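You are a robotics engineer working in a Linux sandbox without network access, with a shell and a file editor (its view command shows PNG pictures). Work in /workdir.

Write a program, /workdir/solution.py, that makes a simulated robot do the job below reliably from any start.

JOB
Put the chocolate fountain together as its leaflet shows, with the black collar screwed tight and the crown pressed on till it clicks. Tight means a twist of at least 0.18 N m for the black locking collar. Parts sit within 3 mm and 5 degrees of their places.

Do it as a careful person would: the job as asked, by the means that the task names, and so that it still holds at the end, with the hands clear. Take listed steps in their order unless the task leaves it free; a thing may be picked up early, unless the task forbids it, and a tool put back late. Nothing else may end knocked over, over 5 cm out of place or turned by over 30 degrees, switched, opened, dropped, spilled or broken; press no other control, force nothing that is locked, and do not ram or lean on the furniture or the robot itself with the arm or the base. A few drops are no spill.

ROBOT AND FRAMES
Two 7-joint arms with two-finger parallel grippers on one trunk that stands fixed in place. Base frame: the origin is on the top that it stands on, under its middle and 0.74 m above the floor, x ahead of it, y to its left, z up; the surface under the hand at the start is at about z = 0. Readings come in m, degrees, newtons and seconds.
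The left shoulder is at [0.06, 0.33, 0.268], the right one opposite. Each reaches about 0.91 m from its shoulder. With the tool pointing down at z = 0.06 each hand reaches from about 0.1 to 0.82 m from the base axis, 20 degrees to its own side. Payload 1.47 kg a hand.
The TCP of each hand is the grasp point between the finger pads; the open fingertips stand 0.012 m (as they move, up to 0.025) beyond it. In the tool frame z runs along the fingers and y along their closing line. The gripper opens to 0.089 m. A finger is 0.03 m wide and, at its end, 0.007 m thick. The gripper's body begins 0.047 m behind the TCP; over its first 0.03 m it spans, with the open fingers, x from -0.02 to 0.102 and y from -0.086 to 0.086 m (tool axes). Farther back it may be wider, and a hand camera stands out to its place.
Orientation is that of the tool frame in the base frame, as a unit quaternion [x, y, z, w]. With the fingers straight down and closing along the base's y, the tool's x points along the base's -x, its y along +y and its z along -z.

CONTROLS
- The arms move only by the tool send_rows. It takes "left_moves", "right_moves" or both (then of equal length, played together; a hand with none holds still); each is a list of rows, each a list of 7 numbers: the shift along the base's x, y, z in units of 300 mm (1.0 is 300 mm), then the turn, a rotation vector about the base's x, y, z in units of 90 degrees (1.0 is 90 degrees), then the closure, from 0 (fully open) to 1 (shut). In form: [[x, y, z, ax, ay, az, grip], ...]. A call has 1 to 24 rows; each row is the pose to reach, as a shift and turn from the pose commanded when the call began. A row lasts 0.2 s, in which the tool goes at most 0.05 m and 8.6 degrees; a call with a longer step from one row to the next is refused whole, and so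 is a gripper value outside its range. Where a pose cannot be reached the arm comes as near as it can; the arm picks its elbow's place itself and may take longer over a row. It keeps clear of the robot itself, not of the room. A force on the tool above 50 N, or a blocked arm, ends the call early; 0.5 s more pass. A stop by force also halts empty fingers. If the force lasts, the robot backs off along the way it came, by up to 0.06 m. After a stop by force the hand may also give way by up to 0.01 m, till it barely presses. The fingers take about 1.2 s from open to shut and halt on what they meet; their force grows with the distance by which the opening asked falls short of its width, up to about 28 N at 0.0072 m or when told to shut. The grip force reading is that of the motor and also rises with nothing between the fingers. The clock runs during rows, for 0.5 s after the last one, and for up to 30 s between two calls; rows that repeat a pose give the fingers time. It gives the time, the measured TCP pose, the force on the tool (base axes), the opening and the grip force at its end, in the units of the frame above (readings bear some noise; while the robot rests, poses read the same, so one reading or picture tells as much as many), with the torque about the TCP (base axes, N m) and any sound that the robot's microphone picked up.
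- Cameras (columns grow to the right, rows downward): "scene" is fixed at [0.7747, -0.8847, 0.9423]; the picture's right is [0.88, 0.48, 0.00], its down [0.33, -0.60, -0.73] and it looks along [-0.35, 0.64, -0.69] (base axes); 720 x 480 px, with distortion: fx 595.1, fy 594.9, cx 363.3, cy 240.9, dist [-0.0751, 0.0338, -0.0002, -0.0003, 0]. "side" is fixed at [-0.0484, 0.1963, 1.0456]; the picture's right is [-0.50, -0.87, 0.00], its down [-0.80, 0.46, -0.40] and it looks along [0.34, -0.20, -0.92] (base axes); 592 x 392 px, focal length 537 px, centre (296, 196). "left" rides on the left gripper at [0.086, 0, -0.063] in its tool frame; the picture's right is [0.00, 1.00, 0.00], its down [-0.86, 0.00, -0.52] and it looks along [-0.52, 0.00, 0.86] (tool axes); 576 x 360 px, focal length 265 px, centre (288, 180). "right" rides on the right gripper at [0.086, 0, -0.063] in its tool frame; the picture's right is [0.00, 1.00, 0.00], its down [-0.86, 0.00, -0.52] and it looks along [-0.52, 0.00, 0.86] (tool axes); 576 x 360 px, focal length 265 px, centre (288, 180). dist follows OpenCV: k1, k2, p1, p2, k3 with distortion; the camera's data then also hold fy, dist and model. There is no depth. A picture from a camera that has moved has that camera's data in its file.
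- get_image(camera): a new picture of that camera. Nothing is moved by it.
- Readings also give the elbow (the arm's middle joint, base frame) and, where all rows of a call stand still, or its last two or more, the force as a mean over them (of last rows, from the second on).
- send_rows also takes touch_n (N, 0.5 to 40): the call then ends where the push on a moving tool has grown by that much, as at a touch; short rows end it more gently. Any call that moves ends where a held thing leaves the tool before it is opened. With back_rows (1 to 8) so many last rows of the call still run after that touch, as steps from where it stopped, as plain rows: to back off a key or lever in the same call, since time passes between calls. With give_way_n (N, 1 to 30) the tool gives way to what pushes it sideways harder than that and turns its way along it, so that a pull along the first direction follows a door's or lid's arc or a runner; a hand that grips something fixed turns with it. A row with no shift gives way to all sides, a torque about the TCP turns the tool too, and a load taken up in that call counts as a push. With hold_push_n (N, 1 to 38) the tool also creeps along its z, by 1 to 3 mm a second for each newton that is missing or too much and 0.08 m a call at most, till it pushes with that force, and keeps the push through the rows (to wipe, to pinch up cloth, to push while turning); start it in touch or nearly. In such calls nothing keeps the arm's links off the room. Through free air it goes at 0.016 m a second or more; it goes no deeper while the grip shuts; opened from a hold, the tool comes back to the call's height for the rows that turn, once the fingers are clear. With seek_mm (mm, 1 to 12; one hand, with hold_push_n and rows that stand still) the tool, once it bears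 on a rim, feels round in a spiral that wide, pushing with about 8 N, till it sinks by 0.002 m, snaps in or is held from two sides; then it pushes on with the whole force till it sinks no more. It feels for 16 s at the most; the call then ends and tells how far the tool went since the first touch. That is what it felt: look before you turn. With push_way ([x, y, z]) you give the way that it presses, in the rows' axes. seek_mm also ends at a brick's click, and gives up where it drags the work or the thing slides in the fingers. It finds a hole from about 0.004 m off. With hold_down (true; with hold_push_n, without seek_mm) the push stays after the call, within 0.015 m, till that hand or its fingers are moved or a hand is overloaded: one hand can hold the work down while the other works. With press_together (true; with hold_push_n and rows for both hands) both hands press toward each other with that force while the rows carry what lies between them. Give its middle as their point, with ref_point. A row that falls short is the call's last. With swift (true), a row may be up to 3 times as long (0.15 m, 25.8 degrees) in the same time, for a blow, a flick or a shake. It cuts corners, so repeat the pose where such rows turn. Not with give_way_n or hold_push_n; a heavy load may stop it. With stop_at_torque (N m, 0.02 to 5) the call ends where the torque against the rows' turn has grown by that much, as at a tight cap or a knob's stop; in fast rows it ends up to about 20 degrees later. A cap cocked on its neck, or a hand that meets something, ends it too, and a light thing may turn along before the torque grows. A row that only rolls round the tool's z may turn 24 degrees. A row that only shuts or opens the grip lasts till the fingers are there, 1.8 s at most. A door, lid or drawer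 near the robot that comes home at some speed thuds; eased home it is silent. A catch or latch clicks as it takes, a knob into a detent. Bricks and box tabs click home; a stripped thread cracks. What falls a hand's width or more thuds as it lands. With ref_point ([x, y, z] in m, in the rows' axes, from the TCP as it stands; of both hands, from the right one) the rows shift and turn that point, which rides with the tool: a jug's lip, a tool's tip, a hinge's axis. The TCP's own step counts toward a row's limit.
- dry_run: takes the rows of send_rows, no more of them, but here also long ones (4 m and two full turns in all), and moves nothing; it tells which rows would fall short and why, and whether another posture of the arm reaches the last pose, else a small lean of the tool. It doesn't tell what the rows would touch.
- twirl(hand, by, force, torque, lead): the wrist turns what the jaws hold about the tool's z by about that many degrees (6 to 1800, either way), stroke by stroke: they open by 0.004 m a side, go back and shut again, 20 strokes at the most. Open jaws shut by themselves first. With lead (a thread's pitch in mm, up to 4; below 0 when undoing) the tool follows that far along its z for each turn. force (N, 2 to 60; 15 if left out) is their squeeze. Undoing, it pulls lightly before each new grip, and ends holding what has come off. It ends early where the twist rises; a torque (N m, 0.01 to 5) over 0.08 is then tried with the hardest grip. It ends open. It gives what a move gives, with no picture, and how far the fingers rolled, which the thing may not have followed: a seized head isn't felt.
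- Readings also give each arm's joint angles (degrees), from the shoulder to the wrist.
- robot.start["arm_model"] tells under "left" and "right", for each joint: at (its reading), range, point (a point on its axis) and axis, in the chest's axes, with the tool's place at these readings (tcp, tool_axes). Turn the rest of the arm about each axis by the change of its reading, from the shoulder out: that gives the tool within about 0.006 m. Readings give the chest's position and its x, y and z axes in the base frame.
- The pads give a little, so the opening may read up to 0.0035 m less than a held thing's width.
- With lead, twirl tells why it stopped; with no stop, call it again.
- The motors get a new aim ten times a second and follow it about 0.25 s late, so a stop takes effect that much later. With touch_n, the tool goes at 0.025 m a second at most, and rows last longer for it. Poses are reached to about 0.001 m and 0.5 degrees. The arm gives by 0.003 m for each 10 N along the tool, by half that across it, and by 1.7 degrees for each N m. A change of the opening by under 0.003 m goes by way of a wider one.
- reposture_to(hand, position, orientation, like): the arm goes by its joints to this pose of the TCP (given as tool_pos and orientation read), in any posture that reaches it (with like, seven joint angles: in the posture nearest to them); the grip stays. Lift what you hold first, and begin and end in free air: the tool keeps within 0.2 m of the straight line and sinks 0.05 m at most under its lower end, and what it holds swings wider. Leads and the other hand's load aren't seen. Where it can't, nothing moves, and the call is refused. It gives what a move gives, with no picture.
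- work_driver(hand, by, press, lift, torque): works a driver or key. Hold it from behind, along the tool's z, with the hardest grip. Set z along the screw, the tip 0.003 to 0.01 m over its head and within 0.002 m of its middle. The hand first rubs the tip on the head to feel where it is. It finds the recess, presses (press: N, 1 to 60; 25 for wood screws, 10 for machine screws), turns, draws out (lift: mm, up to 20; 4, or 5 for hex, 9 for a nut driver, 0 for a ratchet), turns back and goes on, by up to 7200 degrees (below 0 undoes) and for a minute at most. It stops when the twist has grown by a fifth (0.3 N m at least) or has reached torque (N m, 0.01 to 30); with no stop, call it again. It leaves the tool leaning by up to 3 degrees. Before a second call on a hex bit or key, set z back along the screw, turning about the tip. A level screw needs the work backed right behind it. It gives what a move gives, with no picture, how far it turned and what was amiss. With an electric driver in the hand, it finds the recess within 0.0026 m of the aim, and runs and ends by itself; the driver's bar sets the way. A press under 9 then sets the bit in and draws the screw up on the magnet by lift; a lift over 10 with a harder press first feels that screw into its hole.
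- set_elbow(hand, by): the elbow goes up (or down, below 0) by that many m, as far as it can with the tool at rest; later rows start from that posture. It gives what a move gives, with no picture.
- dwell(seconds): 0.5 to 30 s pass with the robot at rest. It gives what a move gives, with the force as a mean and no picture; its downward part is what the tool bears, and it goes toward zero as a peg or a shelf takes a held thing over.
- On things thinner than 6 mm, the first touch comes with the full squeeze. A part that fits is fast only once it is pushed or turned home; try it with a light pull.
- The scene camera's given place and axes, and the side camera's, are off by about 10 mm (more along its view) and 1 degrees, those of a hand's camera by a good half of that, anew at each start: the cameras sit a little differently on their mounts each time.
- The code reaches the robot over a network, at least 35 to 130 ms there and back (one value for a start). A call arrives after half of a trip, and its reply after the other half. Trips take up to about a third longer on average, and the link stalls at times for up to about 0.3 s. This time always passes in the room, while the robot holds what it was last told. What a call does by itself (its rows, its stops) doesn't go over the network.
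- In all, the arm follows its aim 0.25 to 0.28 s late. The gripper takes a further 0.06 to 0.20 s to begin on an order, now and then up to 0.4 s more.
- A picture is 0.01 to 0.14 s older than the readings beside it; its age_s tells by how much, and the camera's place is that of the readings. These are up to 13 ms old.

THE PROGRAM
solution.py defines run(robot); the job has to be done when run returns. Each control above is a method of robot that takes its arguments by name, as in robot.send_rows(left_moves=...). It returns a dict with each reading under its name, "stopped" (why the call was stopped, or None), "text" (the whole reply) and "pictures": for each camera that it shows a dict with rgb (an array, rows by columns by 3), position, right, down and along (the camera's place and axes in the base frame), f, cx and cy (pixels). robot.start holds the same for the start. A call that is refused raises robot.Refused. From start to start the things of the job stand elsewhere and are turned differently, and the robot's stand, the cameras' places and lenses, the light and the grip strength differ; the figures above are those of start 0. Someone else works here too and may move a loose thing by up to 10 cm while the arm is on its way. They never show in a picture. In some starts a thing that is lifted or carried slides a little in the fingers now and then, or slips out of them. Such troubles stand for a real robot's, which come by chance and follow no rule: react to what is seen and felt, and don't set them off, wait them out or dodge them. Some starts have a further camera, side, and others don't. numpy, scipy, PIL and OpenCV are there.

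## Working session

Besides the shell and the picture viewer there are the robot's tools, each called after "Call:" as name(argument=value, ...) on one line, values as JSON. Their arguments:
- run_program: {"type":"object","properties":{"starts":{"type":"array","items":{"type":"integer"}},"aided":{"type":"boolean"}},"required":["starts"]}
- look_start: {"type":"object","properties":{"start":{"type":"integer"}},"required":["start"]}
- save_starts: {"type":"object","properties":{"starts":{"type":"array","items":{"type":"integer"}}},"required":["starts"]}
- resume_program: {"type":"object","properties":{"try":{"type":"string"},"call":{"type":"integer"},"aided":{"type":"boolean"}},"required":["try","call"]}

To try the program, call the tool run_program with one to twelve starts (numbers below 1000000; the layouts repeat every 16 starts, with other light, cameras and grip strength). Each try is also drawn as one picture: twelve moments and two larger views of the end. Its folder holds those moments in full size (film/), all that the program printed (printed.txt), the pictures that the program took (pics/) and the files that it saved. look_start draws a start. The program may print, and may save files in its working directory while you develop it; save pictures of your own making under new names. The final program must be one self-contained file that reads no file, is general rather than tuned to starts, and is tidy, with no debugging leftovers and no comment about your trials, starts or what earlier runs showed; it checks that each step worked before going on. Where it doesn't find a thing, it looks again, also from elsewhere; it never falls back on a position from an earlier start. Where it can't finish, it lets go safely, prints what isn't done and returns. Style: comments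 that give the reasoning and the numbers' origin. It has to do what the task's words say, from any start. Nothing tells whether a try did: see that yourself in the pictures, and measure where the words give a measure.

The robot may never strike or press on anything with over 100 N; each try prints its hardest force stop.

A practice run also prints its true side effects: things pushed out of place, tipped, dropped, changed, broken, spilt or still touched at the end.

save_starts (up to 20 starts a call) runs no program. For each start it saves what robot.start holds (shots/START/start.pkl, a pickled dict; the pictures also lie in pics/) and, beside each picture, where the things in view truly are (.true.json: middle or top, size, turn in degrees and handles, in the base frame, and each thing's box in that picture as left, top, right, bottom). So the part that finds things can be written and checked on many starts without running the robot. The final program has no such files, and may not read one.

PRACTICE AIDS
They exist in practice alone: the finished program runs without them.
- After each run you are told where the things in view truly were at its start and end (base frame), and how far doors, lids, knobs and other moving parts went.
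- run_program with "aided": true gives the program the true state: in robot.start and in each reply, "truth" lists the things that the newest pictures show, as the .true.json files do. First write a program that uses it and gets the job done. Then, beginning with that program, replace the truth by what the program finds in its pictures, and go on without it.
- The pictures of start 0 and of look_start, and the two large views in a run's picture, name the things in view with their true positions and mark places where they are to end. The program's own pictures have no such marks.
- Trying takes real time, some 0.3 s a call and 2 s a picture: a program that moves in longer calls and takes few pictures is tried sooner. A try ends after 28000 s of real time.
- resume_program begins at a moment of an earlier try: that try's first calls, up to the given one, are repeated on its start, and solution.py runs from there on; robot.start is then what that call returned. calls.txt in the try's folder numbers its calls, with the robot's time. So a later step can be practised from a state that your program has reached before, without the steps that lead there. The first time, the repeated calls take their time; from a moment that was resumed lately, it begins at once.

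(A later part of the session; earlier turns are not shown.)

Call:
run_program(starts=[32,34,35,36,37,41,42,44], aided=true)

```text
start 32: the program ran to its end; ended at 735 s after 354 calls; force stops 0; side effects: none; picture: runs/024_start32/film.png
truly, at the start (base frame, m): red sealing ring middle [0.27, 0.127, 0.019], turned -90.0 degrees; steel chocolate basin middle [0.43, 0.202, 0.026], turned -90.0 degrees; cream auger middle [0.275, -0.108, 0.073], turned -90.0 degrees; stepped steel tower middle [0.075, -0.118, 0.021], turned 91.0 degrees; large steel tier middle [0.45, -0.173, 0.025], turned -90.0 degrees; medium steel tier middle [0.445, -0.326, 0.024], turned -90.0 degrees; small steel tier middle [0.3, -0.313, 0.023], turned -90.0 degrees; black locking collar middle [0.195, 0.092, 0.012], turned 161.0 degrees; brown crown cup middle [0.231, 0.368, 0.021], turned -109.0 degrees; chocolate fountain base middle [0.38, 0.002, 0.069], turned -90.0 degrees; chocolate fountain leaflet middle [0.644, 0.002, 0.133], turned -90.0 degrees; teal fountain board middle [0.375, 0.002, 0.011], turned -90.0 degrees
truly, at the end (base frame, m): red sealing ring middle [0.385, 0.002, 0.087], turned -125.0 degrees; steel chocolate basin middle [0.385, 0.002, 0.106], turned -96.0 degrees; cream auger middle [0.385, 0.002, 0.173], turned -88.0 degrees; stepped steel tower middle [0.385, 0.002, 0.168], turned -41.0 degrees; large steel tier middle [0.384, 0.002, 0.138], turned -78.0 degrees; medium steel tier middle [0.385, 0.002, 0.177], turned -88.0 degrees; small steel tier middle [0.385, 0.001, 0.212], turned -55.0 degrees; black locking collar middle [0.385, 0.002, 0.1], turned 126.0 degrees; brown crown cup middle [0.385, 0.002, 0.243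], turned -64.0 degrees
While fitting the basin: the part slipped out of the fingers.
While fitting the collar: the part slipped out of the fingers.
While fitting the auger: the part slipped out of the fingers.
While fitting the tower: the left arm finds no free way.
While fitting the medium tier: the part slipped out of the fingers.
While fitting the small tier: the part slipped out of the fingers.
The fountain is put together: the collar is tight and the crown has clicked.

start 34: the program ran to its end; ended at 1201 s after 484 calls; force stops 0; side effects: choc small on the floor; picture: runs/024_start34/film.png
truly, at the start (base frame, m): red sealing ring middle [0.22, 0.127, 0.019], turned -90.0 degrees; steel chocolate basin middle [0.38, 0.202, 0.026], turned -90.0 degrees; cream auger middle [0.225, -0.108, 0.073], turned -90.0 degrees; stepped steel tower middle [0.123, 0.012, 0.075], turned 82.0 degrees; large steel tier middle [0.4, -0.173, 0.025], turned -90.0 degrees; medium steel tier middle [0.154, -0.197, 0.023], turned 173.0 degrees; small steel tier middle [0.182, -0.356, 0.023], turned 70.0 degrees; black locking collar middle [0.163, 0.369, 0.017], turned -173.0 degrees; brown crown cup middle [0.045, 0.174, 0.012], turned 41.0 degrees; chocolate fountain base middle [0.33, 0.002, 0.069], turned -90.0 degrees; chocolate fountain leaflet middle [0.594, 0.002, 0.133], turned -90.0 degrees; teal fountain board middle [0.325, 0.002, 0.011], turned -90.0 degrees
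truly, at the end (base frame, m): red sealing ring middle [0.336, 0.002, 0.087], turned -152.0 degrees; steel chocolate basin middle [0.335, 0.001, 0.106], turned -109.0 degrees; cream auger middle [0.335, 0.001, 0.173], turned -52.0 degrees; stepped steel tower middle [0.334, 0.001, 0.168], turned 34.0 degrees; large steel tier middle [0.335, 0.002, 0.138], turned -80.0 degrees; medium steel tier middle [0.334, 0.0, 0.177], turned 172.0 degrees; small steel tier middle [0.362, -1.174, -0.726], turned -54.0 degrees; black locking collar middle [0.335, 0.002, 0.1], turned -179.0 degrees; brown crown cup middle [0.045, 0.174, 0.012], turned 41.0 degrees; chocolate fountain leaflet middle [0.594, 0.002, 0.133], turned -90.0 degrees; chocolate fountain base middle [0.33, 0.002, 0.069], turned -93.0 degrees; teal fountain board middle [0.325, 0.002, 0.011], turned -90.0 degrees
While fitting the ring: the part slipped out of the fingers.
While fitting the ring: neither arm can take the ring from where it lies.
While fitting the ring: neither arm can take the ring from where it lies.
While fitting the ring: neither arm can take the ring from where it lies.
While fitting the ring: neither arm can take the ring from where it lies.
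While fitting the ring: neither arm can take the ring from where it lies.
While fitting the ring: neither arm can take the ring from where it lies.
While fitting the ring: neither arm can take the ring from where it lies.
While fitting the ring: neither arm can take the ring from where it lies.
While fitting the collar: the fingers met something at the collar.
While fitting the collar: the part slipped out of the fingers.
While fitting the auger: the part slipped out of the fingers.
While fitting the tower: the part slipped out of the fingers.
While fitting the large tier: the part slipped out of the fingers.
While fitting the medium tier: the medium tier is not where it was.
While fitting the medium tier: the part slipped out of the fingers.
While fitting the small tier: the part slipped out of the fingers.
CRASH

start 35: the program ran to its end; ended at 1008 s after 487 calls; force stops 0; side effects: none; picture: runs/024_start35/film.png
truly, at the start (base frame, m): red sealing ring middle [0.27, 0.127, 0.019], turned -90.0 degrees; steel chocolate basin middle [0.43, 0.202, 0.026], turned -90.0 degrees; cream auger middle [0.275, -0.108, 0.073], turned -90.0 degrees; stepped steel tower middle [0.212, -0.014, 0.084], turned 3.0 degrees; large steel tier middle [0.45, -0.173, 0.025], turned -90.0 degrees; medium steel tier middle [0.445, -0.326, 0.024], turned -90.0 degrees; small steel tier middle [0.195, -0.189, 0.021], turned -90.0 degrees; black locking collar middle [0.125, 0.075, 0.008], turned -129.0 degrees; brown crown cup middle [0.203, 0.355, 0.019], turned 119.0 degrees; chocolate fountain base middle [0.38, 0.002, 0.069], turned -90.0 degrees; teal fountain board middle [0.375, 0.002, 0.011], turned -90.0 degrees; chocolate fountain leaflet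 middle [0.644, 0.002, 0.133], turned -90.0 degrees
truly, at the end (base frame, m): red sealing ring middle [0.386, 0.002, 0.087], turned -150.0 degrees; steel chocolate basin middle [0.386, 0.003, 0.106], turned -108.0 degrees; cream auger middle [0.385, 0.002, 0.173], turned -85.0 degrees; stepped steel tower middle [0.386, 0.002, 0.168], turned 50.0 degrees; large steel tier middle [0.386, 0.002, 0.138], turned -75.0 degrees; medium steel tier middle [0.386, 0.002, 0.177], turned -108.0 degrees; small steel tier middle [0.386, 0.002, 0.212], turned 39.0 degrees; black locking collar middle [0.385, 0.002, 0.1], turned -157.0 degrees; brown crown cup middle [0.191, 0.292, 0.022], turned -33.0 degrees
While fitting the ring: the part slipped out of the fingers.
While fitting the ring: neither arm can take the ring from where it lies.
While fitting the ring: the part slipped out of the fingers.
While fitting the auger: the part slipped out of the fingers.
While fitting the tower: the part slipped out of the fingers.
While fitting the medium tier: the part slipped out of the fingers.
While fitting the medium tier: the part slipped out of the fingers.
While fitting the small tier: the part slipped out of the fingers.
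While fitting the crown: the part slipped out of the fingers.
While fitting the crown: neither arm can take the crown from where it lies.
While fitting the crown: the left arm finds no free way.
While fitting the crown: the left arm finds no free way.
While fitting the crown: the left arm finds no free way.
While fitting the crown: the left arm finds no free way.
While fitting the crown: the left arm finds no free way.
While fitting the crown: the left arm finds no free way.
While fitting the crown: the left arm finds no free way.
While fitting the crown: the left arm finds no free way.
Not done, as the crown could not be fitted: crown.

start 36: the program ran to its end; ended at 434 s after 188 calls; force stops 0; side effects: none; picture: runs/024_start36/film.png
truly, at the start (base frame, m): red sealing ring middle [0.27, 0.127, 0.019], turned -90.0 degrees; steel chocolate basin middle [0.43, 0.202, 0.026], turned -90.0 degrees; cream auger middle [0.275, -0.108, 0.073], turned -90.0 degrees; stepped steel tower middle [0.074, -0.204, 0.021], turned 97.0 degrees; large steel tier middle [0.45, -0.173, 0.025], turned -90.0 degrees; medium steel tier middle [0.445, -0.326, 0.024], turned -90.0 degrees; small steel tier middle [0.227, -0.359, 0.023], turned -12.0 degrees; black locking collar middle [0.168, -0.025, 0.008], turned 27.0 degrees; brown crown cup middle [0.126, 0.157, 0.012], turned 73.0 degrees; chocolate fountain base middle [0.38, 0.002, 0.069], turned -90.0 degrees; teal fountain board middle [0.375, 0.002, 0.011], turned -90.0 degrees; chocolate fountain leaflet middle [0.644, 0.002, 0.133], turned -90.0 degrees
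truly, at the end (base frame, m): red sealing ring middle [0.385, 0.001, 0.087], turned -121.0 degrees; steel chocolate basin middle [0.385, 0.003, 0.106], turned -90.0 degrees; cream auger middle [0.385, 0.003, 0.173], turned -46.0 degrees; stepped steel tower middle [0.074, -0.204, 0.021], turned 97.0 degrees; large steel tier middle [0.45, -0.173, 0.025], turned -90.0 degrees; medium steel tier middle [0.445, -0.326, 0.024], turned -90.0 degrees; small steel tier middle [0.227, -0.359, 0.023], turned -12.0 degrees; black locking collar middle [0.385, 0.002, 0.1], turned 36.0 degrees; brown crown cup middle [0.126, 0.157, 0.012], turned 73.0 degrees
While fitting the collar: the part slipped out of the fingers.
While fitting the tower: neither arm can take the tower from where it lies.
CRASH

start 37: the program ran to its end; ended at 828 s after 401 calls; force stops 0; side effects: none; picture: runs/024_start37/film.png
truly, at the start (base frame, m): red sealing ring middle [0.27, 0.127, 0.019], turned -90.0 degrees; steel chocolate basin middle [0.43, 0.202, 0.026], turned -90.0 degrees; cream auger middle [0.275, -0.108, 0.073], turned -90.0 degrees; stepped steel tower middle [0.09, -0.206, 0.022], turned -90.0 degrees; large steel tier middle [0.45, -0.173, 0.025], turned -90.0 degrees; medium steel tier middle [0.445, -0.326, 0.024], turned -90.0 degrees; small steel tier middle [0.217, -0.331, 0.023], turned -30.0 degrees; black locking collar middle [0.156, 0.125, 0.008], turned -138.0 degrees; brown crown cup middle [0.217, 0.326, 0.021], turned 29.0 degrees; chocolate fountain base middle [0.38, 0.002, 0.069], turned -90.0 degrees; teal fountain board middle [0.375, 0.002, 0.011], turned -90.0 degrees; chocolate fountain leaflet middle [0.644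, 0.002, 0.133], turned -90.0 degrees
truly, at the end (base frame, m): red sealing ring middle [0.385, 0.002, 0.087], turned -121.0 degrees; steel chocolate basin middle [0.386, 0.002, 0.106], turned -76.0 degrees; cream auger middle [0.385, 0.001, 0.173], turned -90.0 degrees; stepped steel tower middle [0.385, 0.0, 0.168], turned 129.0 degrees; large steel tier middle [0.385, 0.001, 0.138], turned -73.0 degrees; medium steel tier middle [0.385, 0.0, 0.177], turned -106.0 degrees; small steel tier middle [0.385, 0.001, 0.212], turned -93.0 degrees; black locking collar middle [0.385, 0.002, 0.1], turned 168.0 degrees; brown crown cup middle [0.385, 0.0, 0.243], turned 44.0 degrees
While fitting the large tier: the part slipped out of the fingers.
While fitting the medium tier: the fingers closed to 0 mm on the medium tier.
While fitting the medium tier: the part slipped out of the fingers.
While fitting the crown: the part slipped out of the fingers.
The fountain is put together: the collar is tight and the crown has clicked.

start 41: the program ran to its end; ended at 1078 s after 403 calls; force stops 0; side effects: none; picture: runs/024_start41/film.png
truly, at the start (base frame, m): red sealing ring middle [0.27, 0.127, 0.019], turned -90.0 degrees; steel chocolate basin middle [0.43, 0.202, 0.026], turned -90.0 degrees; cream auger middle [0.275, -0.108, 0.073], turned -90.0 degrees; stepped steel tower middle [0.109, -0.118, 0.022], turned -102.0 degrees; large steel tier middle [0.45, -0.173, 0.025], turned -90.0 degrees; medium steel tier middle [0.445, -0.326, 0.024], turned -90.0 degrees; small steel tier middle [0.189, -0.071, 0.02], turned -69.0 degrees; black locking collar middle [0.184, 0.144, 0.008], turned -130.0 degrees; brown crown cup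 middle [0.213, 0.299, 0.021], turned 124.0 degrees; chocolate fountain base middle [0.38, 0.002, 0.069], turned -90.0 degrees; teal fountain board middle [0.375, 0.002, 0.011], turned -90.0 degrees; chocolate fountain leaflet middle [0.644, 0.002, 0.133], turned -90.0 degrees
truly, at the end (base frame, m): red sealing ring middle [0.385, 0.002, 0.087], turned -139.0 degrees; steel chocolate basin middle [0.384, 0.003, 0.106], turned -109.0 degrees; cream auger middle [0.385, 0.003, 0.173], turned -50.0 degrees; stepped steel tower middle [0.104, -0.255, 0.021], turned -114.0 degrees; large steel tier middle [0.45, -0.173, 0.025], turned -90.0 degrees; medium steel tier middle [0.445, -0.326, 0.024], turned -90.0 degrees; small steel tier middle [0.189, -0.069, 0.02], turned -68.0 degrees; black locking collar middle [0.385, 0.002, 0.1], turned 172.0 degrees; brown crown cup middle [0.213, 0.299, 0.021], turned 124.0 degrees
While fitting the basin: the part slipped out of the fingers.
While fitting the collar: the part slipped out of the fingers.
While fitting the collar: neither arm can take the collar from where it lies.
While fitting the auger: the part slipped out of the fingers.
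While fitting the tower: the part slipped out of the fingers.
While fitting the tower: the part slipped out of the fingers.
While fitting the tower: neither arm can take the tower from where it lies.
While fitting the tower: neither arm can take the tower from where it lies.
While fitting the tower: neither arm can take the tower from where it lies.
While fitting the tower: neither arm can take the tower from where it lies.
While fitting the tower: neither arm can take the tower from where it lies.
While fitting the tower: neither arm can take the tower from where it lies.
While fitting the tower: neither arm can take the tower from where it lies.
While fitting the tower: neither arm can take the tower from where it lies.
Not done, as the tower could not be fitted: tower, large tier, medium tier, small tier, crown.

start 42: the program ran to its end; ended at 813 s after 399 calls; force stops 0; side effects: none; picture: runs/024_start42/film.png
truly, at the start (base frame, m): red sealing ring middle [0.27, 0.127, 0.019], turned -90.0 degrees; steel chocolate basin middle [0.43, 0.202, 0.026], turned -90.0 degrees; cream auger middle [0.275, -0.108, 0.073], turned -90.0 degrees; stepped steel tower middle [0.233, -0.217, 0.084], turned -115.0 degrees; large steel tier middle [0.45, -0.173, 0.025], turned -90.0 degrees; medium steel tier middle [0.445, -0.326, 0.024], turned -90.0 degrees; small steel tier middle [0.215, -0.36, 0.023], turned -134.0 degrees; black locking collar middle [0.143, 0.046, 0.008], turned 5.0 degrees; brown crown cup middle [0.234, 0.352, 0.021], turned -148.0 degrees; chocolate fountain base middle [0.38, 0.002, 0.069], turned -90.0 degrees; chocolate fountain leaflet middle [0.644, 0.002, 0.133], turned -90.0 degrees; teal fountain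 board middle [0.375, 0.002, 0.011], turned -90.0 degrees
truly, at the end (base frame, m): red sealing ring middle [0.385, 0.003, 0.087], turned -108.0 degrees; steel chocolate basin middle [0.385, 0.003, 0.106], turned -108.0 degrees; cream auger middle [0.385, 0.003, 0.173], turned -90.0 degrees; stepped steel tower middle [0.384, 0.003, 0.168], turned -4.0 degrees; large steel tier middle [0.384, 0.003, 0.138], turned -76.0 degrees; medium steel tier middle [0.384, 0.003, 0.177], turned -64.0 degrees; small steel tier middle [0.384, 0.003, 0.212], turned -142.0 degrees; black locking collar middle [0.385, 0.003, 0.1], turned 21.0 degrees; brown crown cup middle [0.384, 0.003, 0.243], turned -125.0 degrees
While fitting the ring: the part slipped out of the fingers.
While fitting the tower: the part slipped out of the fingers.
While fitting the medium tier: the part slipped out of the fingers.
While fitting the small tier: the part slipped out of the fingers.
While fitting the crown: the part slipped out of the fingers.
The fountain is put together: the collar is tight and the crown has clicked.

start 44: the program ran to its end; ended at 1338 s after 513 calls; force stops 0; side effects: none; picture: runs/024_start44/film.png
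truly, at the start (base frame, m): red sealing ring middle [0.27, 0.127, 0.019], turned -90.0 degrees; steel chocolate basin middle [0.43, 0.202, 0.026], turned -90.0 degrees; cream auger middle [0.275, -0.108, 0.073], turned -90.0 degrees; stepped steel tower middle [0.078, -0.073, 0.021], turned 83.0 degrees; large steel tier middle [0.45, -0.173, 0.025], turned -90.0 degrees; medium steel tier middle [0.445, -0.326, 0.024], turned -90.0 degrees; small steel tier middle [0.197, -0.281, 0.021], turned 66.0 degrees; black locking collar middle [0.166, -0.017, 0.008], turned -95.0 degrees; brown crown cup middle [0.219, 0.238, 0.021], turned -22.0 degrees; chocolate fountain base middle [0.38, 0.002, 0.069], turned -90.0 degrees; teal fountain board middle [0.375, 0.002, 0.011], turned -90.0 degrees; chocolate fountain leaflet middle [0.645, 0.029, 0.133], turned -90.0 degrees
truly, at the end (base frame, m): red sealing ring middle [0.385, 0.002, 0.087], turned -119.0 degrees; steel chocolate basin middle [0.385, 0.002, 0.106], turned -89.0 degrees; cream auger middle [0.385, 0.002, 0.173], turned -90.0 degrees; stepped steel tower middle [0.386, 0.001, 0.168], turned 89.0 degrees; large steel tier middle [0.386, 0.001, 0.138], turned -34.0 degrees; medium steel tier middle [0.385, 0.001, 0.177], turned -75.0 degrees; small steel tier middle [0.385, 0.001, 0.212], turned 65.0 degrees; black locking collar middle [0.385, 0.002, 0.1], turned -98.0 degrees; brown crown cup middle [0.107, 0.176, 0.012], turned 153.0 degrees
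While fitting the collar: the part slipped out of the fingers.
While fitting the collar: neither arm can take the collar from where it lies.
While fitting the tower: neither arm can take the tower from where it lies.
While fitting the tower: the part slipped out of the fingers.
While fitting the large tier: the part slipped out of the fingers.
While fitting the crown: the crown is not where it was.
While fitting the crown: neither arm can take the crown from where it lies.
While fitting the crown: neither arm can take the crown from where it lies.
While fitting the crown: neither arm can take the crown from where it lies.
While fitting the crown: neither arm can take the crown from where it lies.
While fitting the crown: neither arm can take the crown from where it lies.
While fitting the crown: neither arm can take the crown from where it lies.
While fitting the crown: neither arm can take the crown from where it lies.
While fitting the crown: neither arm can take the crown from where it lies.
While fitting the crown: neither arm can take the crown from where it lies.
Not done, as the crown could not be fitted: crown.
```

```bash
cd /workdir; ls; ls src dev; wc -l src/*; cat dev/mk.sh; python3 dev/sum.py 024 40 | cut -c1-220 | head -300
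```

```text
dev
pics
runs
shots
solution.py
src
start0
dev:
cal0.py
cal1.py
carve.py
carve2.py
chaos.py
colours.pkl
corner.pkl
d1.py
d10.py
d2.py
d3.py
d4.py
d5.py
d6.py
d7.py
d8.py
d9.py
e1.py
e2.py
e3.py
e4.py
e5.py
ed.py
fake.py
fk0.py
hooks.py
kin.py
kin0.py
kinlib.py
lay.py
lib0.py
m0.png
m1.png
m2.png
m3.png
meas.py
mk.sh
mont.py
mounts.pkl
par.sh
plan0.py
pr.sh
r0.py
r1.py
r2.py
r3.py
r4.py
sheet.py
sum.py
t1.py
t10.py
t11.py
t12.py
t13.py
t14.py
t15.py
t16.py
t2.py
t3.py
t4.py
t5.py
t6.py
t7.py
t8.py
t9.py
util.py
v.png
v2.png
wall.py
x0.py
x1.py
x2.py
x3.py
x4.py
x5.py
x6.py
x7.py
x8.py
x9.py

src:
a_head.py
b_arm.py
c_shape.py
d_vision.py
e_room.py
f_moves.py
g_scout.py
h_job.py
  105 src/a_head.py
  158 src/b_arm.py
  127 src/c_shape.py
  351 src/d_vision.py
   80 src/e_room.py
  297 src/f_moves.py
  247 src/g_scout.py
  464 src/h_job.py
 1829 total
#!/bin/bash
# mk.sh letters files...
cd /workdir; L=$1; shift
(for ((i=0;i<${#L};i++)); do cat src/${L:$i:1}_*.py; done; cat "$@" </dev/null) > solution.py
python3 -c "import solution"
== start32 OK 735s calls 354 pics 54 cpu 107: ring Rh(22).....(-0) .63 | basi LLh(7)..(-2) .74 | coll RLh(-2) .53 .55 | auge L | towe LLh(14).(12)..(-1) .58 | larg Rh(40)..(2) .64 | medi R | smal L | crow Rh(-2) .64
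      157 DROP basin [429.2 198.1 174.4] tilt 0
      159 PRINT While fitting the basin: the part slipped out of the fingers.
      162 find basin
      178 PRINT FOUND basin at [450.5 221.9 25.3] tilt 0.0 ERR [-0.5 0.9 -0.7] dt 0
      248 DROP collar [384.2 1.8 164.9] tilt 0
      250 PRINT While fitting the collar: the part slipped out of the fingers.
      254 find collar
      273 PRINT FOUND collar at [381.6 2.3 107. ] tilt 21.4 ERR [-0.4 0.3 -2. ] dt -2
      444 DROP auger [382.5 1.8 223. ] tilt 0
      446 PRINT While fitting the auger: the part slipped out of the fingers.
      449 find auger
      467 PRINT FOUND auger at [382.6 1.8 175. ] tilt 1.1 ERR [-2.4 -0.2 2. ] dt 1
      471 PRINT While fitting the tower: the left arm finds no free way.
      620 DROP medium tier [383.8 1.2 288.2] tilt 0
      622 PRINT While fitting the medium tier: the part slipped out of the fingers.
      626 find medium tier
      644 PRINT FOUND medium tier at [384.2 2.1 177.9] tilt 0.7 ERR [-0.8 0.1 0.9] dt 1
      671 DROP small tier [385.4 1.6 287.2] tilt 0
      672 PRINT While fitting the small tier: the part slipped out of the fingers.
      676 find small tier
      690 PRINT FOUND small tier at [384. 1.3 212.2] tilt 0.5 ERR [-1. 0.3 0.2] dt 1
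== start34 FAIL 1200s calls 484 pics 86 cpu 441: ring RRh(22)..(8)..(-1) .60 | basi Lh(6)..(-1) .70 | coll RLLh(-1) .59 .60 | auge L | towe RRh(16).(-0) .58 | larg Rh | medi LLLh(1) .58 | smal L
      101 DROP ring [220.7 125.6 54.1] tilt 1
      102 PRINT While fitting the ring: the part slipped out of the fingers.
      106 find ring
      133 PRINT FOUND ring at [220.9 126.6 18. ] tilt 178.8 ERR [-0.1 -0.4 -1. ] dt 179
      138 PRINT While fitting the ring: neither arm can take the ring from where it lies.
      138 find ring
      183 PRINT FOUND ring at [221.3 126.8 17.6] tilt 178.7 ERR [ 0.3 -0.2 -1.4] dt 179
      187 PRINT While fitting the ring: neither arm can take the ring from where it lies.
      187 find ring
      230 PRINT FOUND ring at [221.1 126.7 17.9] tilt 178.7 ERR [ 0.1 -0.3 -1.1] dt 179
      235 PRINT While fitting the ring: neither arm can take the ring from where it lies.
      235 find ring
      279 PRINT FOUND ring at [221.1 126.7 18.1] tilt 178.7 ERR [ 0.1 -0.3 -0.9] dt 179
      283 PRINT While fitting the ring: neither arm can take the ring from where it lies.
      283 find ring
      326 PRINT FOUND ring at [221. 126.7 17.9] tilt 178.3 ERR [-0. -0.3 -1.1] dt 178
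      331 PRINT While fitting the ring: neither arm can take the ring from where it lies.
      331 find ring
      375 PRINT FOUND ring at [221.2 126.7 17.9] tilt 178.4 ERR [ 0.2 -0.3 -1.1] dt 178
      380 PRINT While fitting the ring: neither arm can take the ring from where it lies.
      380 find ring
      423 PRINT FOUND ring at [221.1 126.6 17.9] tilt 178.4 ERR [ 0.1 -0.4 -1.1] dt 178
      428 PRINT While fitting the ring: neither arm can take the ring from where it lies.
      428 find ring
      472 PRINT FOUND ring at [221.1 126.7 17.6] tilt 178.5 ERR [ 0.1 -0.3 -1.4] dt 178
      477 PRINT While fitting the ring: neither arm can take the ring from where it lies.
      477 find ring
      519 PRINT FOUND ring at [221.2 126.7 17.7] tilt 1.3 ERR [ 0.2 -0.3 -1.3] dt 1
      618 . 215 send_rows right {'touch_n': 5} 50.8 {'right hand out of reach, approached as far as the arm can': "row 6 (row 6: the arm would meet the robot's 
      618 PRINT While fitting the collar: the fingers met something at the collar.
      645 DROP collar [383.4 224.5 116.9] tilt 19
      647 PRINT While fitting the collar: the part slipped out of the fingers.
      650 find collar
      663 PRINT FOUND collar at [413.8 229.8 16.5] tilt 0.0 ERR [ 0.8 -0.2 -0.5] dt 0
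      840 DROP auger [333.7 0.2 221.4] tilt 0
      842 PRINT While fitting the auger: the part slipped out of the fingers.
      845 find auger
      869 PRINT FOUND auger at [335.1 1.6 173. ] tilt 0.1 ERR [ 0.1 -0.4 0. ] dt 0
      895 DROP tower [198.1 7.7 235.4] tilt 0
      897 . 324 send_rows right {} 48.6 {'heard': 'thud'}
== start35 FAIL 1008s calls 487 pics 81 cpu 283: ring RRRh(23)..(1) .65 | basi Lh(6)...(3).(-2) .65 | coll Rh(10)...(0) .58 .66 | auge L | towe Lh | larg Rh(2) .68 | medi RRRh(36)..(3) .63 | smal LLh(30).(-1) .63 | crow 
      109 . 58 reposture_to right {} 0.0 {'stopped (right hand)': 'the held thing left the tool; the commanded pose is now the measured one'} stopped (right han
      109 PRINT While fitting the ring: the part slipped out of the fingers.
      112 find ring
      131 PRINT FOUND ring at [268.3 124.2 18.1] tilt 178.2 ERR [-0.7 0.2 -0.9] dt 178
      136 PRINT While fitting the ring: neither arm can take the ring from where it lies.
      136 find ring
      177 PRINT FOUND ring at [268.4 124.2 17.9] tilt 1.5 ERR [-0.6 0.2 -1.1] dt 1
      198 DROP ring [291.9 98.8 57.5] tilt 0
      199 PRINT While fitting the ring: the part slipped out of the fingers.
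      203 find ring
      222 PRINT FOUND ring at [292.7 97.7 12. ] tilt 0.0 ERR [-1.3 -0.3 0. ] dt 0
      493 DROP auger [384.8 -1.1 219.1] tilt 0
      495 PRINT While fitting the auger: the part slipped out of the fingers.
      498 find auger
      520 PRINT FOUND auger at [385.2 1.2 175.1] tilt 1.1 ERR [ 0.2 -1.8 2.1] dt 1
      563 DROP tower [386.2 4.1 320.7] tilt 0
      564 PRINT While fitting the tower: the part slipped out of the fingers.
      568 find tower
      586 PRINT FOUND tower at [384.4 2.2 168.6] tilt 1.5 ERR [-0.6 -0.8 0.6] dt 1
      643 . 296 send_rows right {} 0.0 stopped in row 8 (right hand): the held thing left the tool; the comma
      643 PRINT While fitting the medium tier: the part slipped out of the fingers.
      646 find medium tier
      656 PRINT FOUND medium tier at [ 413.9 -160. 24. ] tilt 0.0 ERR [0.9 0. 0. ] dt 0
      676 DROP medium tier [ 414.7 -159. 60.9] tilt 0
      677 PRINT While fitting the medium tier: the part slipped out of the fingers.
      681 find medium tier
      691 PRINT FOUND medium tier at [ 414.9 -159.2 24. ] tilt 0.0 ERR [ 0.9 -0.2 0. ] dt 0
      756 DROP small tier [ 275.4 -108. 286. ] tilt 0
      758 . 360 send_rows left {} 52.5 {'heard': 'thud'}
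      758 PRINT While fitting the small tier: the part slipped out of the fingers.
      761 find small tier
      776 PRINT FOUND small tier at [ 275. -108.3 23. ] tilt 0.0 ERR [-0. -0.3 0. ] dt 0
      846 DROP crown [203.1 354.8 54.1] tilt 22
      848 PRINT While fitting the crown: the part slipped out of the fingers.
      853 find crown
      873 PRINT FOUND crown at [192.4 293.3 21.1] tilt 78.0 ERR [ 1.4 1.3 -0.9] dt 5
      877 PRINT While fitting the crown: neither arm can take the crown from where it lies.
      877 find crown
      1003 PRINT FOUND crown at [317.1 -35.4 124.1] tilt 93.4 ERR [ 126.1 -327.4 102.1] dt 20
      1008 PRINT While fitting the crown: the left arm finds no free way.
== start36 FAIL 434s calls 188 pics 34 cpu 161: ring Rh(38)..(19)........(16)..(0) .57 | basi Lh(-1) .74 | coll L .42 | auge Lh(-0) .60 | towe 
      59 find collar
      130 PRINT FOUND collar at [167.3 -24.1 7.5] tilt 0.0 ERR [-0.7 0.9 -0.5] dt 0
      259 DROP collar [386.7 4.8 165.3] tilt 0
      261 PRINT While fitting the collar: the part slipped out of the fingers.
      265 find collar
      276 PRINT FOUND collar at [384.8 2.5 105.7] tilt 1.6 ERR [-0.2 0.5 -0.3] dt 2
      434 PRINT While fitting the tower: neither arm can take the tower from where it lies.
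      434 find tower
      434 Traceback (most recent call last):
      434 PRINT CRASH
== start37 OK 828s calls 401 pics 65 cpu 108: ring Rh(13).(10).(1) .75 | basi Lh(12)..(-2) .70 | coll Rh(9)...(-0) .52 .50 | auge Lh(-0) .57 | towe L(-58)Rh(1) .63 | larg Rh | medi RRRh(34).(1) .59 | smal Lh(-1) .61 | cr
      411 MOVED tower [0.09, -0.206, 0.022] -> [0.402, 0.176, 0.031] tilt 94
      498 DROP large tier [384.2 1.6 268.9] tilt 0
      500 PRINT While fitting the large tier: the part slipped out of the fingers.
      504 find large tier
      524 PRINT FOUND large tier at [384.2 1.5 138.6] tilt 0.6 ERR [-0.8 0.5 0.6] dt 1
      537 PRINT While fitting the medium tier: the fingers closed to 0 mm on the medium tier.
      539 find medium tier
      548 PRINT FOUND medium tier at [ 416.1 -283.3 24. ] tilt 0.0 ERR [ 0.1 -0.3 0. ] dt 0
      573 DROP medium tier [ 404.4 -162.3 288. ] tilt 0
      574 . 264 send_rows right {} 58.0 {'heard': 'thud'}
      574 PRINT While fitting the medium tier: the part slipped out of the fingers.
      578 find medium tier
      632 PRINT FOUND medium tier at [ 402. -165.1 24. ] tilt 0.0 ERR [-0. -1.1 0. ] dt 0
      744 DROP crown [322.2 125.6 284.5] tilt 0
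      745 . 356 send_rows right {} 65.6 {'heard': 'thud'}
      745 PRINT While fitting the crown: the part slipped out of the fingers.
      749 find crown
      774 PRINT FOUND crown at [319.3 126.4 21. ] tilt 0.0 ERR [ 0.3 0.4 -0. ] dt 0
== start41 FAIL 1078s calls 403 pics 71 cpu 851: ring Rh(19)..(0) .73 | basi LLh(14).(-2) .73 | coll RRh(3) .54 .58 | auge LLh(-1) .62 | towe LL
      153 . 85 send_rows left {} 0.1 stopped in row 1 (left hand): the held thing left the tool; the comman
      153 PRINT While fitting the basin: the part slipped out of the fingers.
      155 find basin
      170 PRINT FOUND basin at [443.6 210.8 25.3] tilt 0.0 ERR [-0.4 0.8 -0.7] dt 0
      235 DROP collar [277.5 75.5 166.8] tilt 0
      237 . 130 send_rows right {} 47.7 {'heard': 'thud'}
      237 PRINT While fitting the collar: the part slipped out of the fingers.
      240 find collar
      255 PRINT FOUND collar at [276.5 77.5 15.4] tilt 177.4 ERR [-0.5 0.5 -1.6] dt 177
      262 PRINT While fitting the collar: neither arm can take the collar from where it lies.
      262 find collar
      301 PRINT FOUND collar at [276. 77.3 16.5] tilt 0.0 ERR [-1. 0.3 -0.5] dt 0
      475 DROP auger [ 276.1 -109.1 107.1] tilt 0
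      477 PRINT While fitting the auger: the part slipped out of the fingers.
      481 find auger
      498 PRINT FOUND auger at [ 275.2 -108.3 73. ] tilt 0.0 ERR [ 0.2 -0.3 0. ] dt 0
      569 . 249 reposture_to left {} 0.0 {'stopped (left hand)': 'the held thing left the tool; the commanded pose is now the measured one'} stopped (left hand)
      569 PRINT While fitting the tower: the part slipped out of the fingers.
      572 find tower
      602 PRINT FOUND tower at [ 110.5 -120.5 16.6] tilt 97.3 ERR [ 2.5 -0.5 -5.4] dt 3
      633 . 281 reposture_to left {} 0.4 {'stopped (left hand)': 'the held thing left the tool; the commanded pose is now the measured one'} stopped (left hand)
      633 PRINT While fitting the tower: the part slipped out of the fingers.
      636 find tower
      660 PRINT FOUND tower at [ 104.1 -255.1 21. ] tilt 93.7 ERR [ 0.1 -0.1 0. ] dt -0
      666 PRINT While fitting the tower: neither arm can take the tower from where it lies.
      666 find tower
      721 PRINT FOUND tower at [ 103.7 -255. 20.9] tilt 93.9 ERR [-0.3 -0. -0.1] dt -0
      726 PRINT While fitting the tower: neither arm can take the tower from where it lies.
      726 find tower
      779 PRINT FOUND tower at [ 103.9 -255.2 20.8] tilt 93.6 ERR [-0.1 -0.2 -0.2] dt -0
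      785 PRINT While fitting the tower: neither arm can take the tower from where it lies.
      785 find tower
      839 PRINT FOUND tower at [ 103.6 -255.1 21. ] tilt 94.0 ERR [-0.4 -0.1 -0. ] dt 0
      844 PRINT While fitting the tower: neither arm can take the tower from where it lies.
      844 find tower
      898 PRINT FOUND tower at [ 103.6 -255.1 21. ] tilt 94.0 ERR [-0.4 -0.1 0. ] dt 0
      902 PRINT While fitting the tower: neither arm can take the tower from where it lies.
      902 find tower
      956 PRINT FOUND tower at [ 103.9 -255.1 20.8] tilt 93.7 ERR [-0.1 -0.1 -0.2] dt -0
      961 PRINT While fitting the tower: neither arm can take the tower from where it lies.
== start42 OK 813s calls 399 pics 63 cpu 112: ring RhLh(21)...(-2) .63 | basi Lh(14)..(-1) .67 | coll Rh(8)..(0) .66 .62 | auge Lh(0) .60 | towe R(-60)Rh(-0) .64 | larg Rh(1) .69 | medi R | smal LLh(32)...(0) .50 | crow 
      110 DROP ring [386.3 3.3 141.8] tilt 0
      112 PRINT While fitting the ring: the part slipped out of the fingers.
      116 find ring
      134 PRINT FOUND ring at [385.1 1.8 104.2] tilt 24.5 ERR [ 0.1 -1.2 -0.8] dt 0
      426 DROP tower [ 307.8 -109.3 128.9] tilt 0
      428 PRINT While fitting the tower: the part slipped out of the fingers.
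      446 MOVED tower [0.233, -0.217, 0.084] -> [0.436, 0.181, 0.031] tilt 94
      461 find tower
      478 PRINT FOUND tower at [436.4 180.8 29.4] tilt 94.2 ERR [ 0.4 -0.2 -1.6] dt 0
      619 DROP medium tier [385.5 3.7 288.2] tilt 0
      621 PRINT While fitting the medium tier: the part slipped out of the fingers.
      625 find medium tier
      647 PRINT FOUND medium tier at [383.8 2.6 177.4] tilt 1.0 ERR [-0.2 -0.4 0.4] dt 1
      668 DROP small tier [ 210. -364.2 53.9] tilt 7
      669 PRINT While fitting the small tier: the part slipped out of the fingers.
      673 find small tier
      690 PRINT FOUND small tier at [ 209.6 -369. 19.8] tilt 9.3 ERR [ 0.6 -0. -1.2] dt -1
      761 DROP crown [385.1 3.5 284.9] tilt 0
      762 PRINT While fitting the crown: the part slipped out of the fingers.
      766 find crown
      787 PRINT FOUND crown at [383.3 2.7 242.4] tilt 0.4 ERR [-0.7 -0.3 -1.6] dt 0
== start44 FAIL 1338s calls 513 pics 94 cpu 731: ring Rh(-2) .46 | basi Lh(-6) .70 | coll Lh .65 | auge Lh(16).(-0) .48 | towe LR(-56)Rh(-0) .59 | larg RRh(2) .39 | medi Rh(1) .42 | smal Lh(34).(3) .60 | crow R
      182 DROP collar [384. -1. 145.9] tilt 0
      184 PRINT While fitting the collar: the part slipped out of the fingers.
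      187 find collar
      212 PRINT FOUND collar at [384.5 1.2 106.3] tilt 178.7 ERR [-0.5 -0.8 0.3] dt 179
      214 PRINT While fitting the collar: neither arm can take the collar from where it lies.
      214 find collar
      254 PRINT FOUND collar at [384.8 1.1 105.4] tilt 1.1 ERR [-0.2 -0.9 -0.6] dt 1
      411 PRINT While fitting the tower: neither arm can take the tower from where it lies.
      411 find tower
      521 PRINT FOUND tower at [ 77.1 -74. 21.8] tilt 93.7 ERR [-0.9 -1. 0.8] dt -0
      559 DROP tower [226.7 221.2 206.5] tilt 102
      561 . 220 send_rows left {} 58.0 {'heard': 'thud'}
      561 PRINT While fitting the tower: the part slipped out of the fingers.
      565 find tower
      566 MOVED crown [0.219, 0.238, 0.021] -> [0.107, 0.176, 0.012] tilt 180
      583 PRINT FOUND tower at [240.3 222.4 30.8] tilt 93.6 ERR [ 0.3 -0.6 -0.2] dt -0
      620 MOVED tower [0.24, 0.223, 0.031] -> [0.403, 0.178, 0.031] tilt 94
      698 DROP large tier [ 445.8 -163.3 179. ] tilt 0
      700 . 290 send_rows right {} 62.2 {'heard': 'thud'}
      700 PRINT While fitting the large tier: the part slipped out of the fingers.
      704 find large tier
      714 PRINT FOUND large tier at [ 444.2 -165.7 24.5] tilt 0.0 ERR [-0.8 -0.7 -0.5] dt 0
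      850 PRINT While fitting the crown: the crown is not where it was.
      850 find crown
      866 PRINT FOUND crown at [110.7 172.3 1.8] tilt 11.3 ERR [ 3.7 -3.7 -10.2] dt -169
      873 PRINT While fitting the crown: neither arm can take the crown from where it lies.
      873 find crown
      923 PRINT FOUND crown at [111.1 172.2 4.1] tilt 14.4 ERR [ 4.1 -3.8 -7.9] dt -166
      928 PRINT While fitting the crown: neither arm can take the crown from where it lies.
      928 find crown
      991 PRINT FOUND crown at [108.2 177.9 -0.4] tilt 20.7 ERR [ 1.2 1.9 -12.4] dt -159
      997 PRINT While fitting the crown: neither arm can take the crown from where it lies.
      997 find crown
      1047 PRINT FOUND crown at [109.5 174.9 -7. ] tilt 9.0 ERR [ 2.5 -1.1 -19. ] dt -171
      1054 PRINT While fitting the crown: neither arm can take the crown from where it lies.
      1054 find crown
      1102 PRINT FOUND crown at [109.4 174.7 -5.6] tilt 8.7 ERR [ 2.4 -1.3 -17.6] dt -171
      1107 PRINT While fitting the crown: neither arm can take the crown from where it lies.
      1107 find crown
      1153 PRINT FOUND crown at [110.7 172.2 2.7] tilt 12.5 ERR [ 3.7 -3.8 -9.3] dt -167
```

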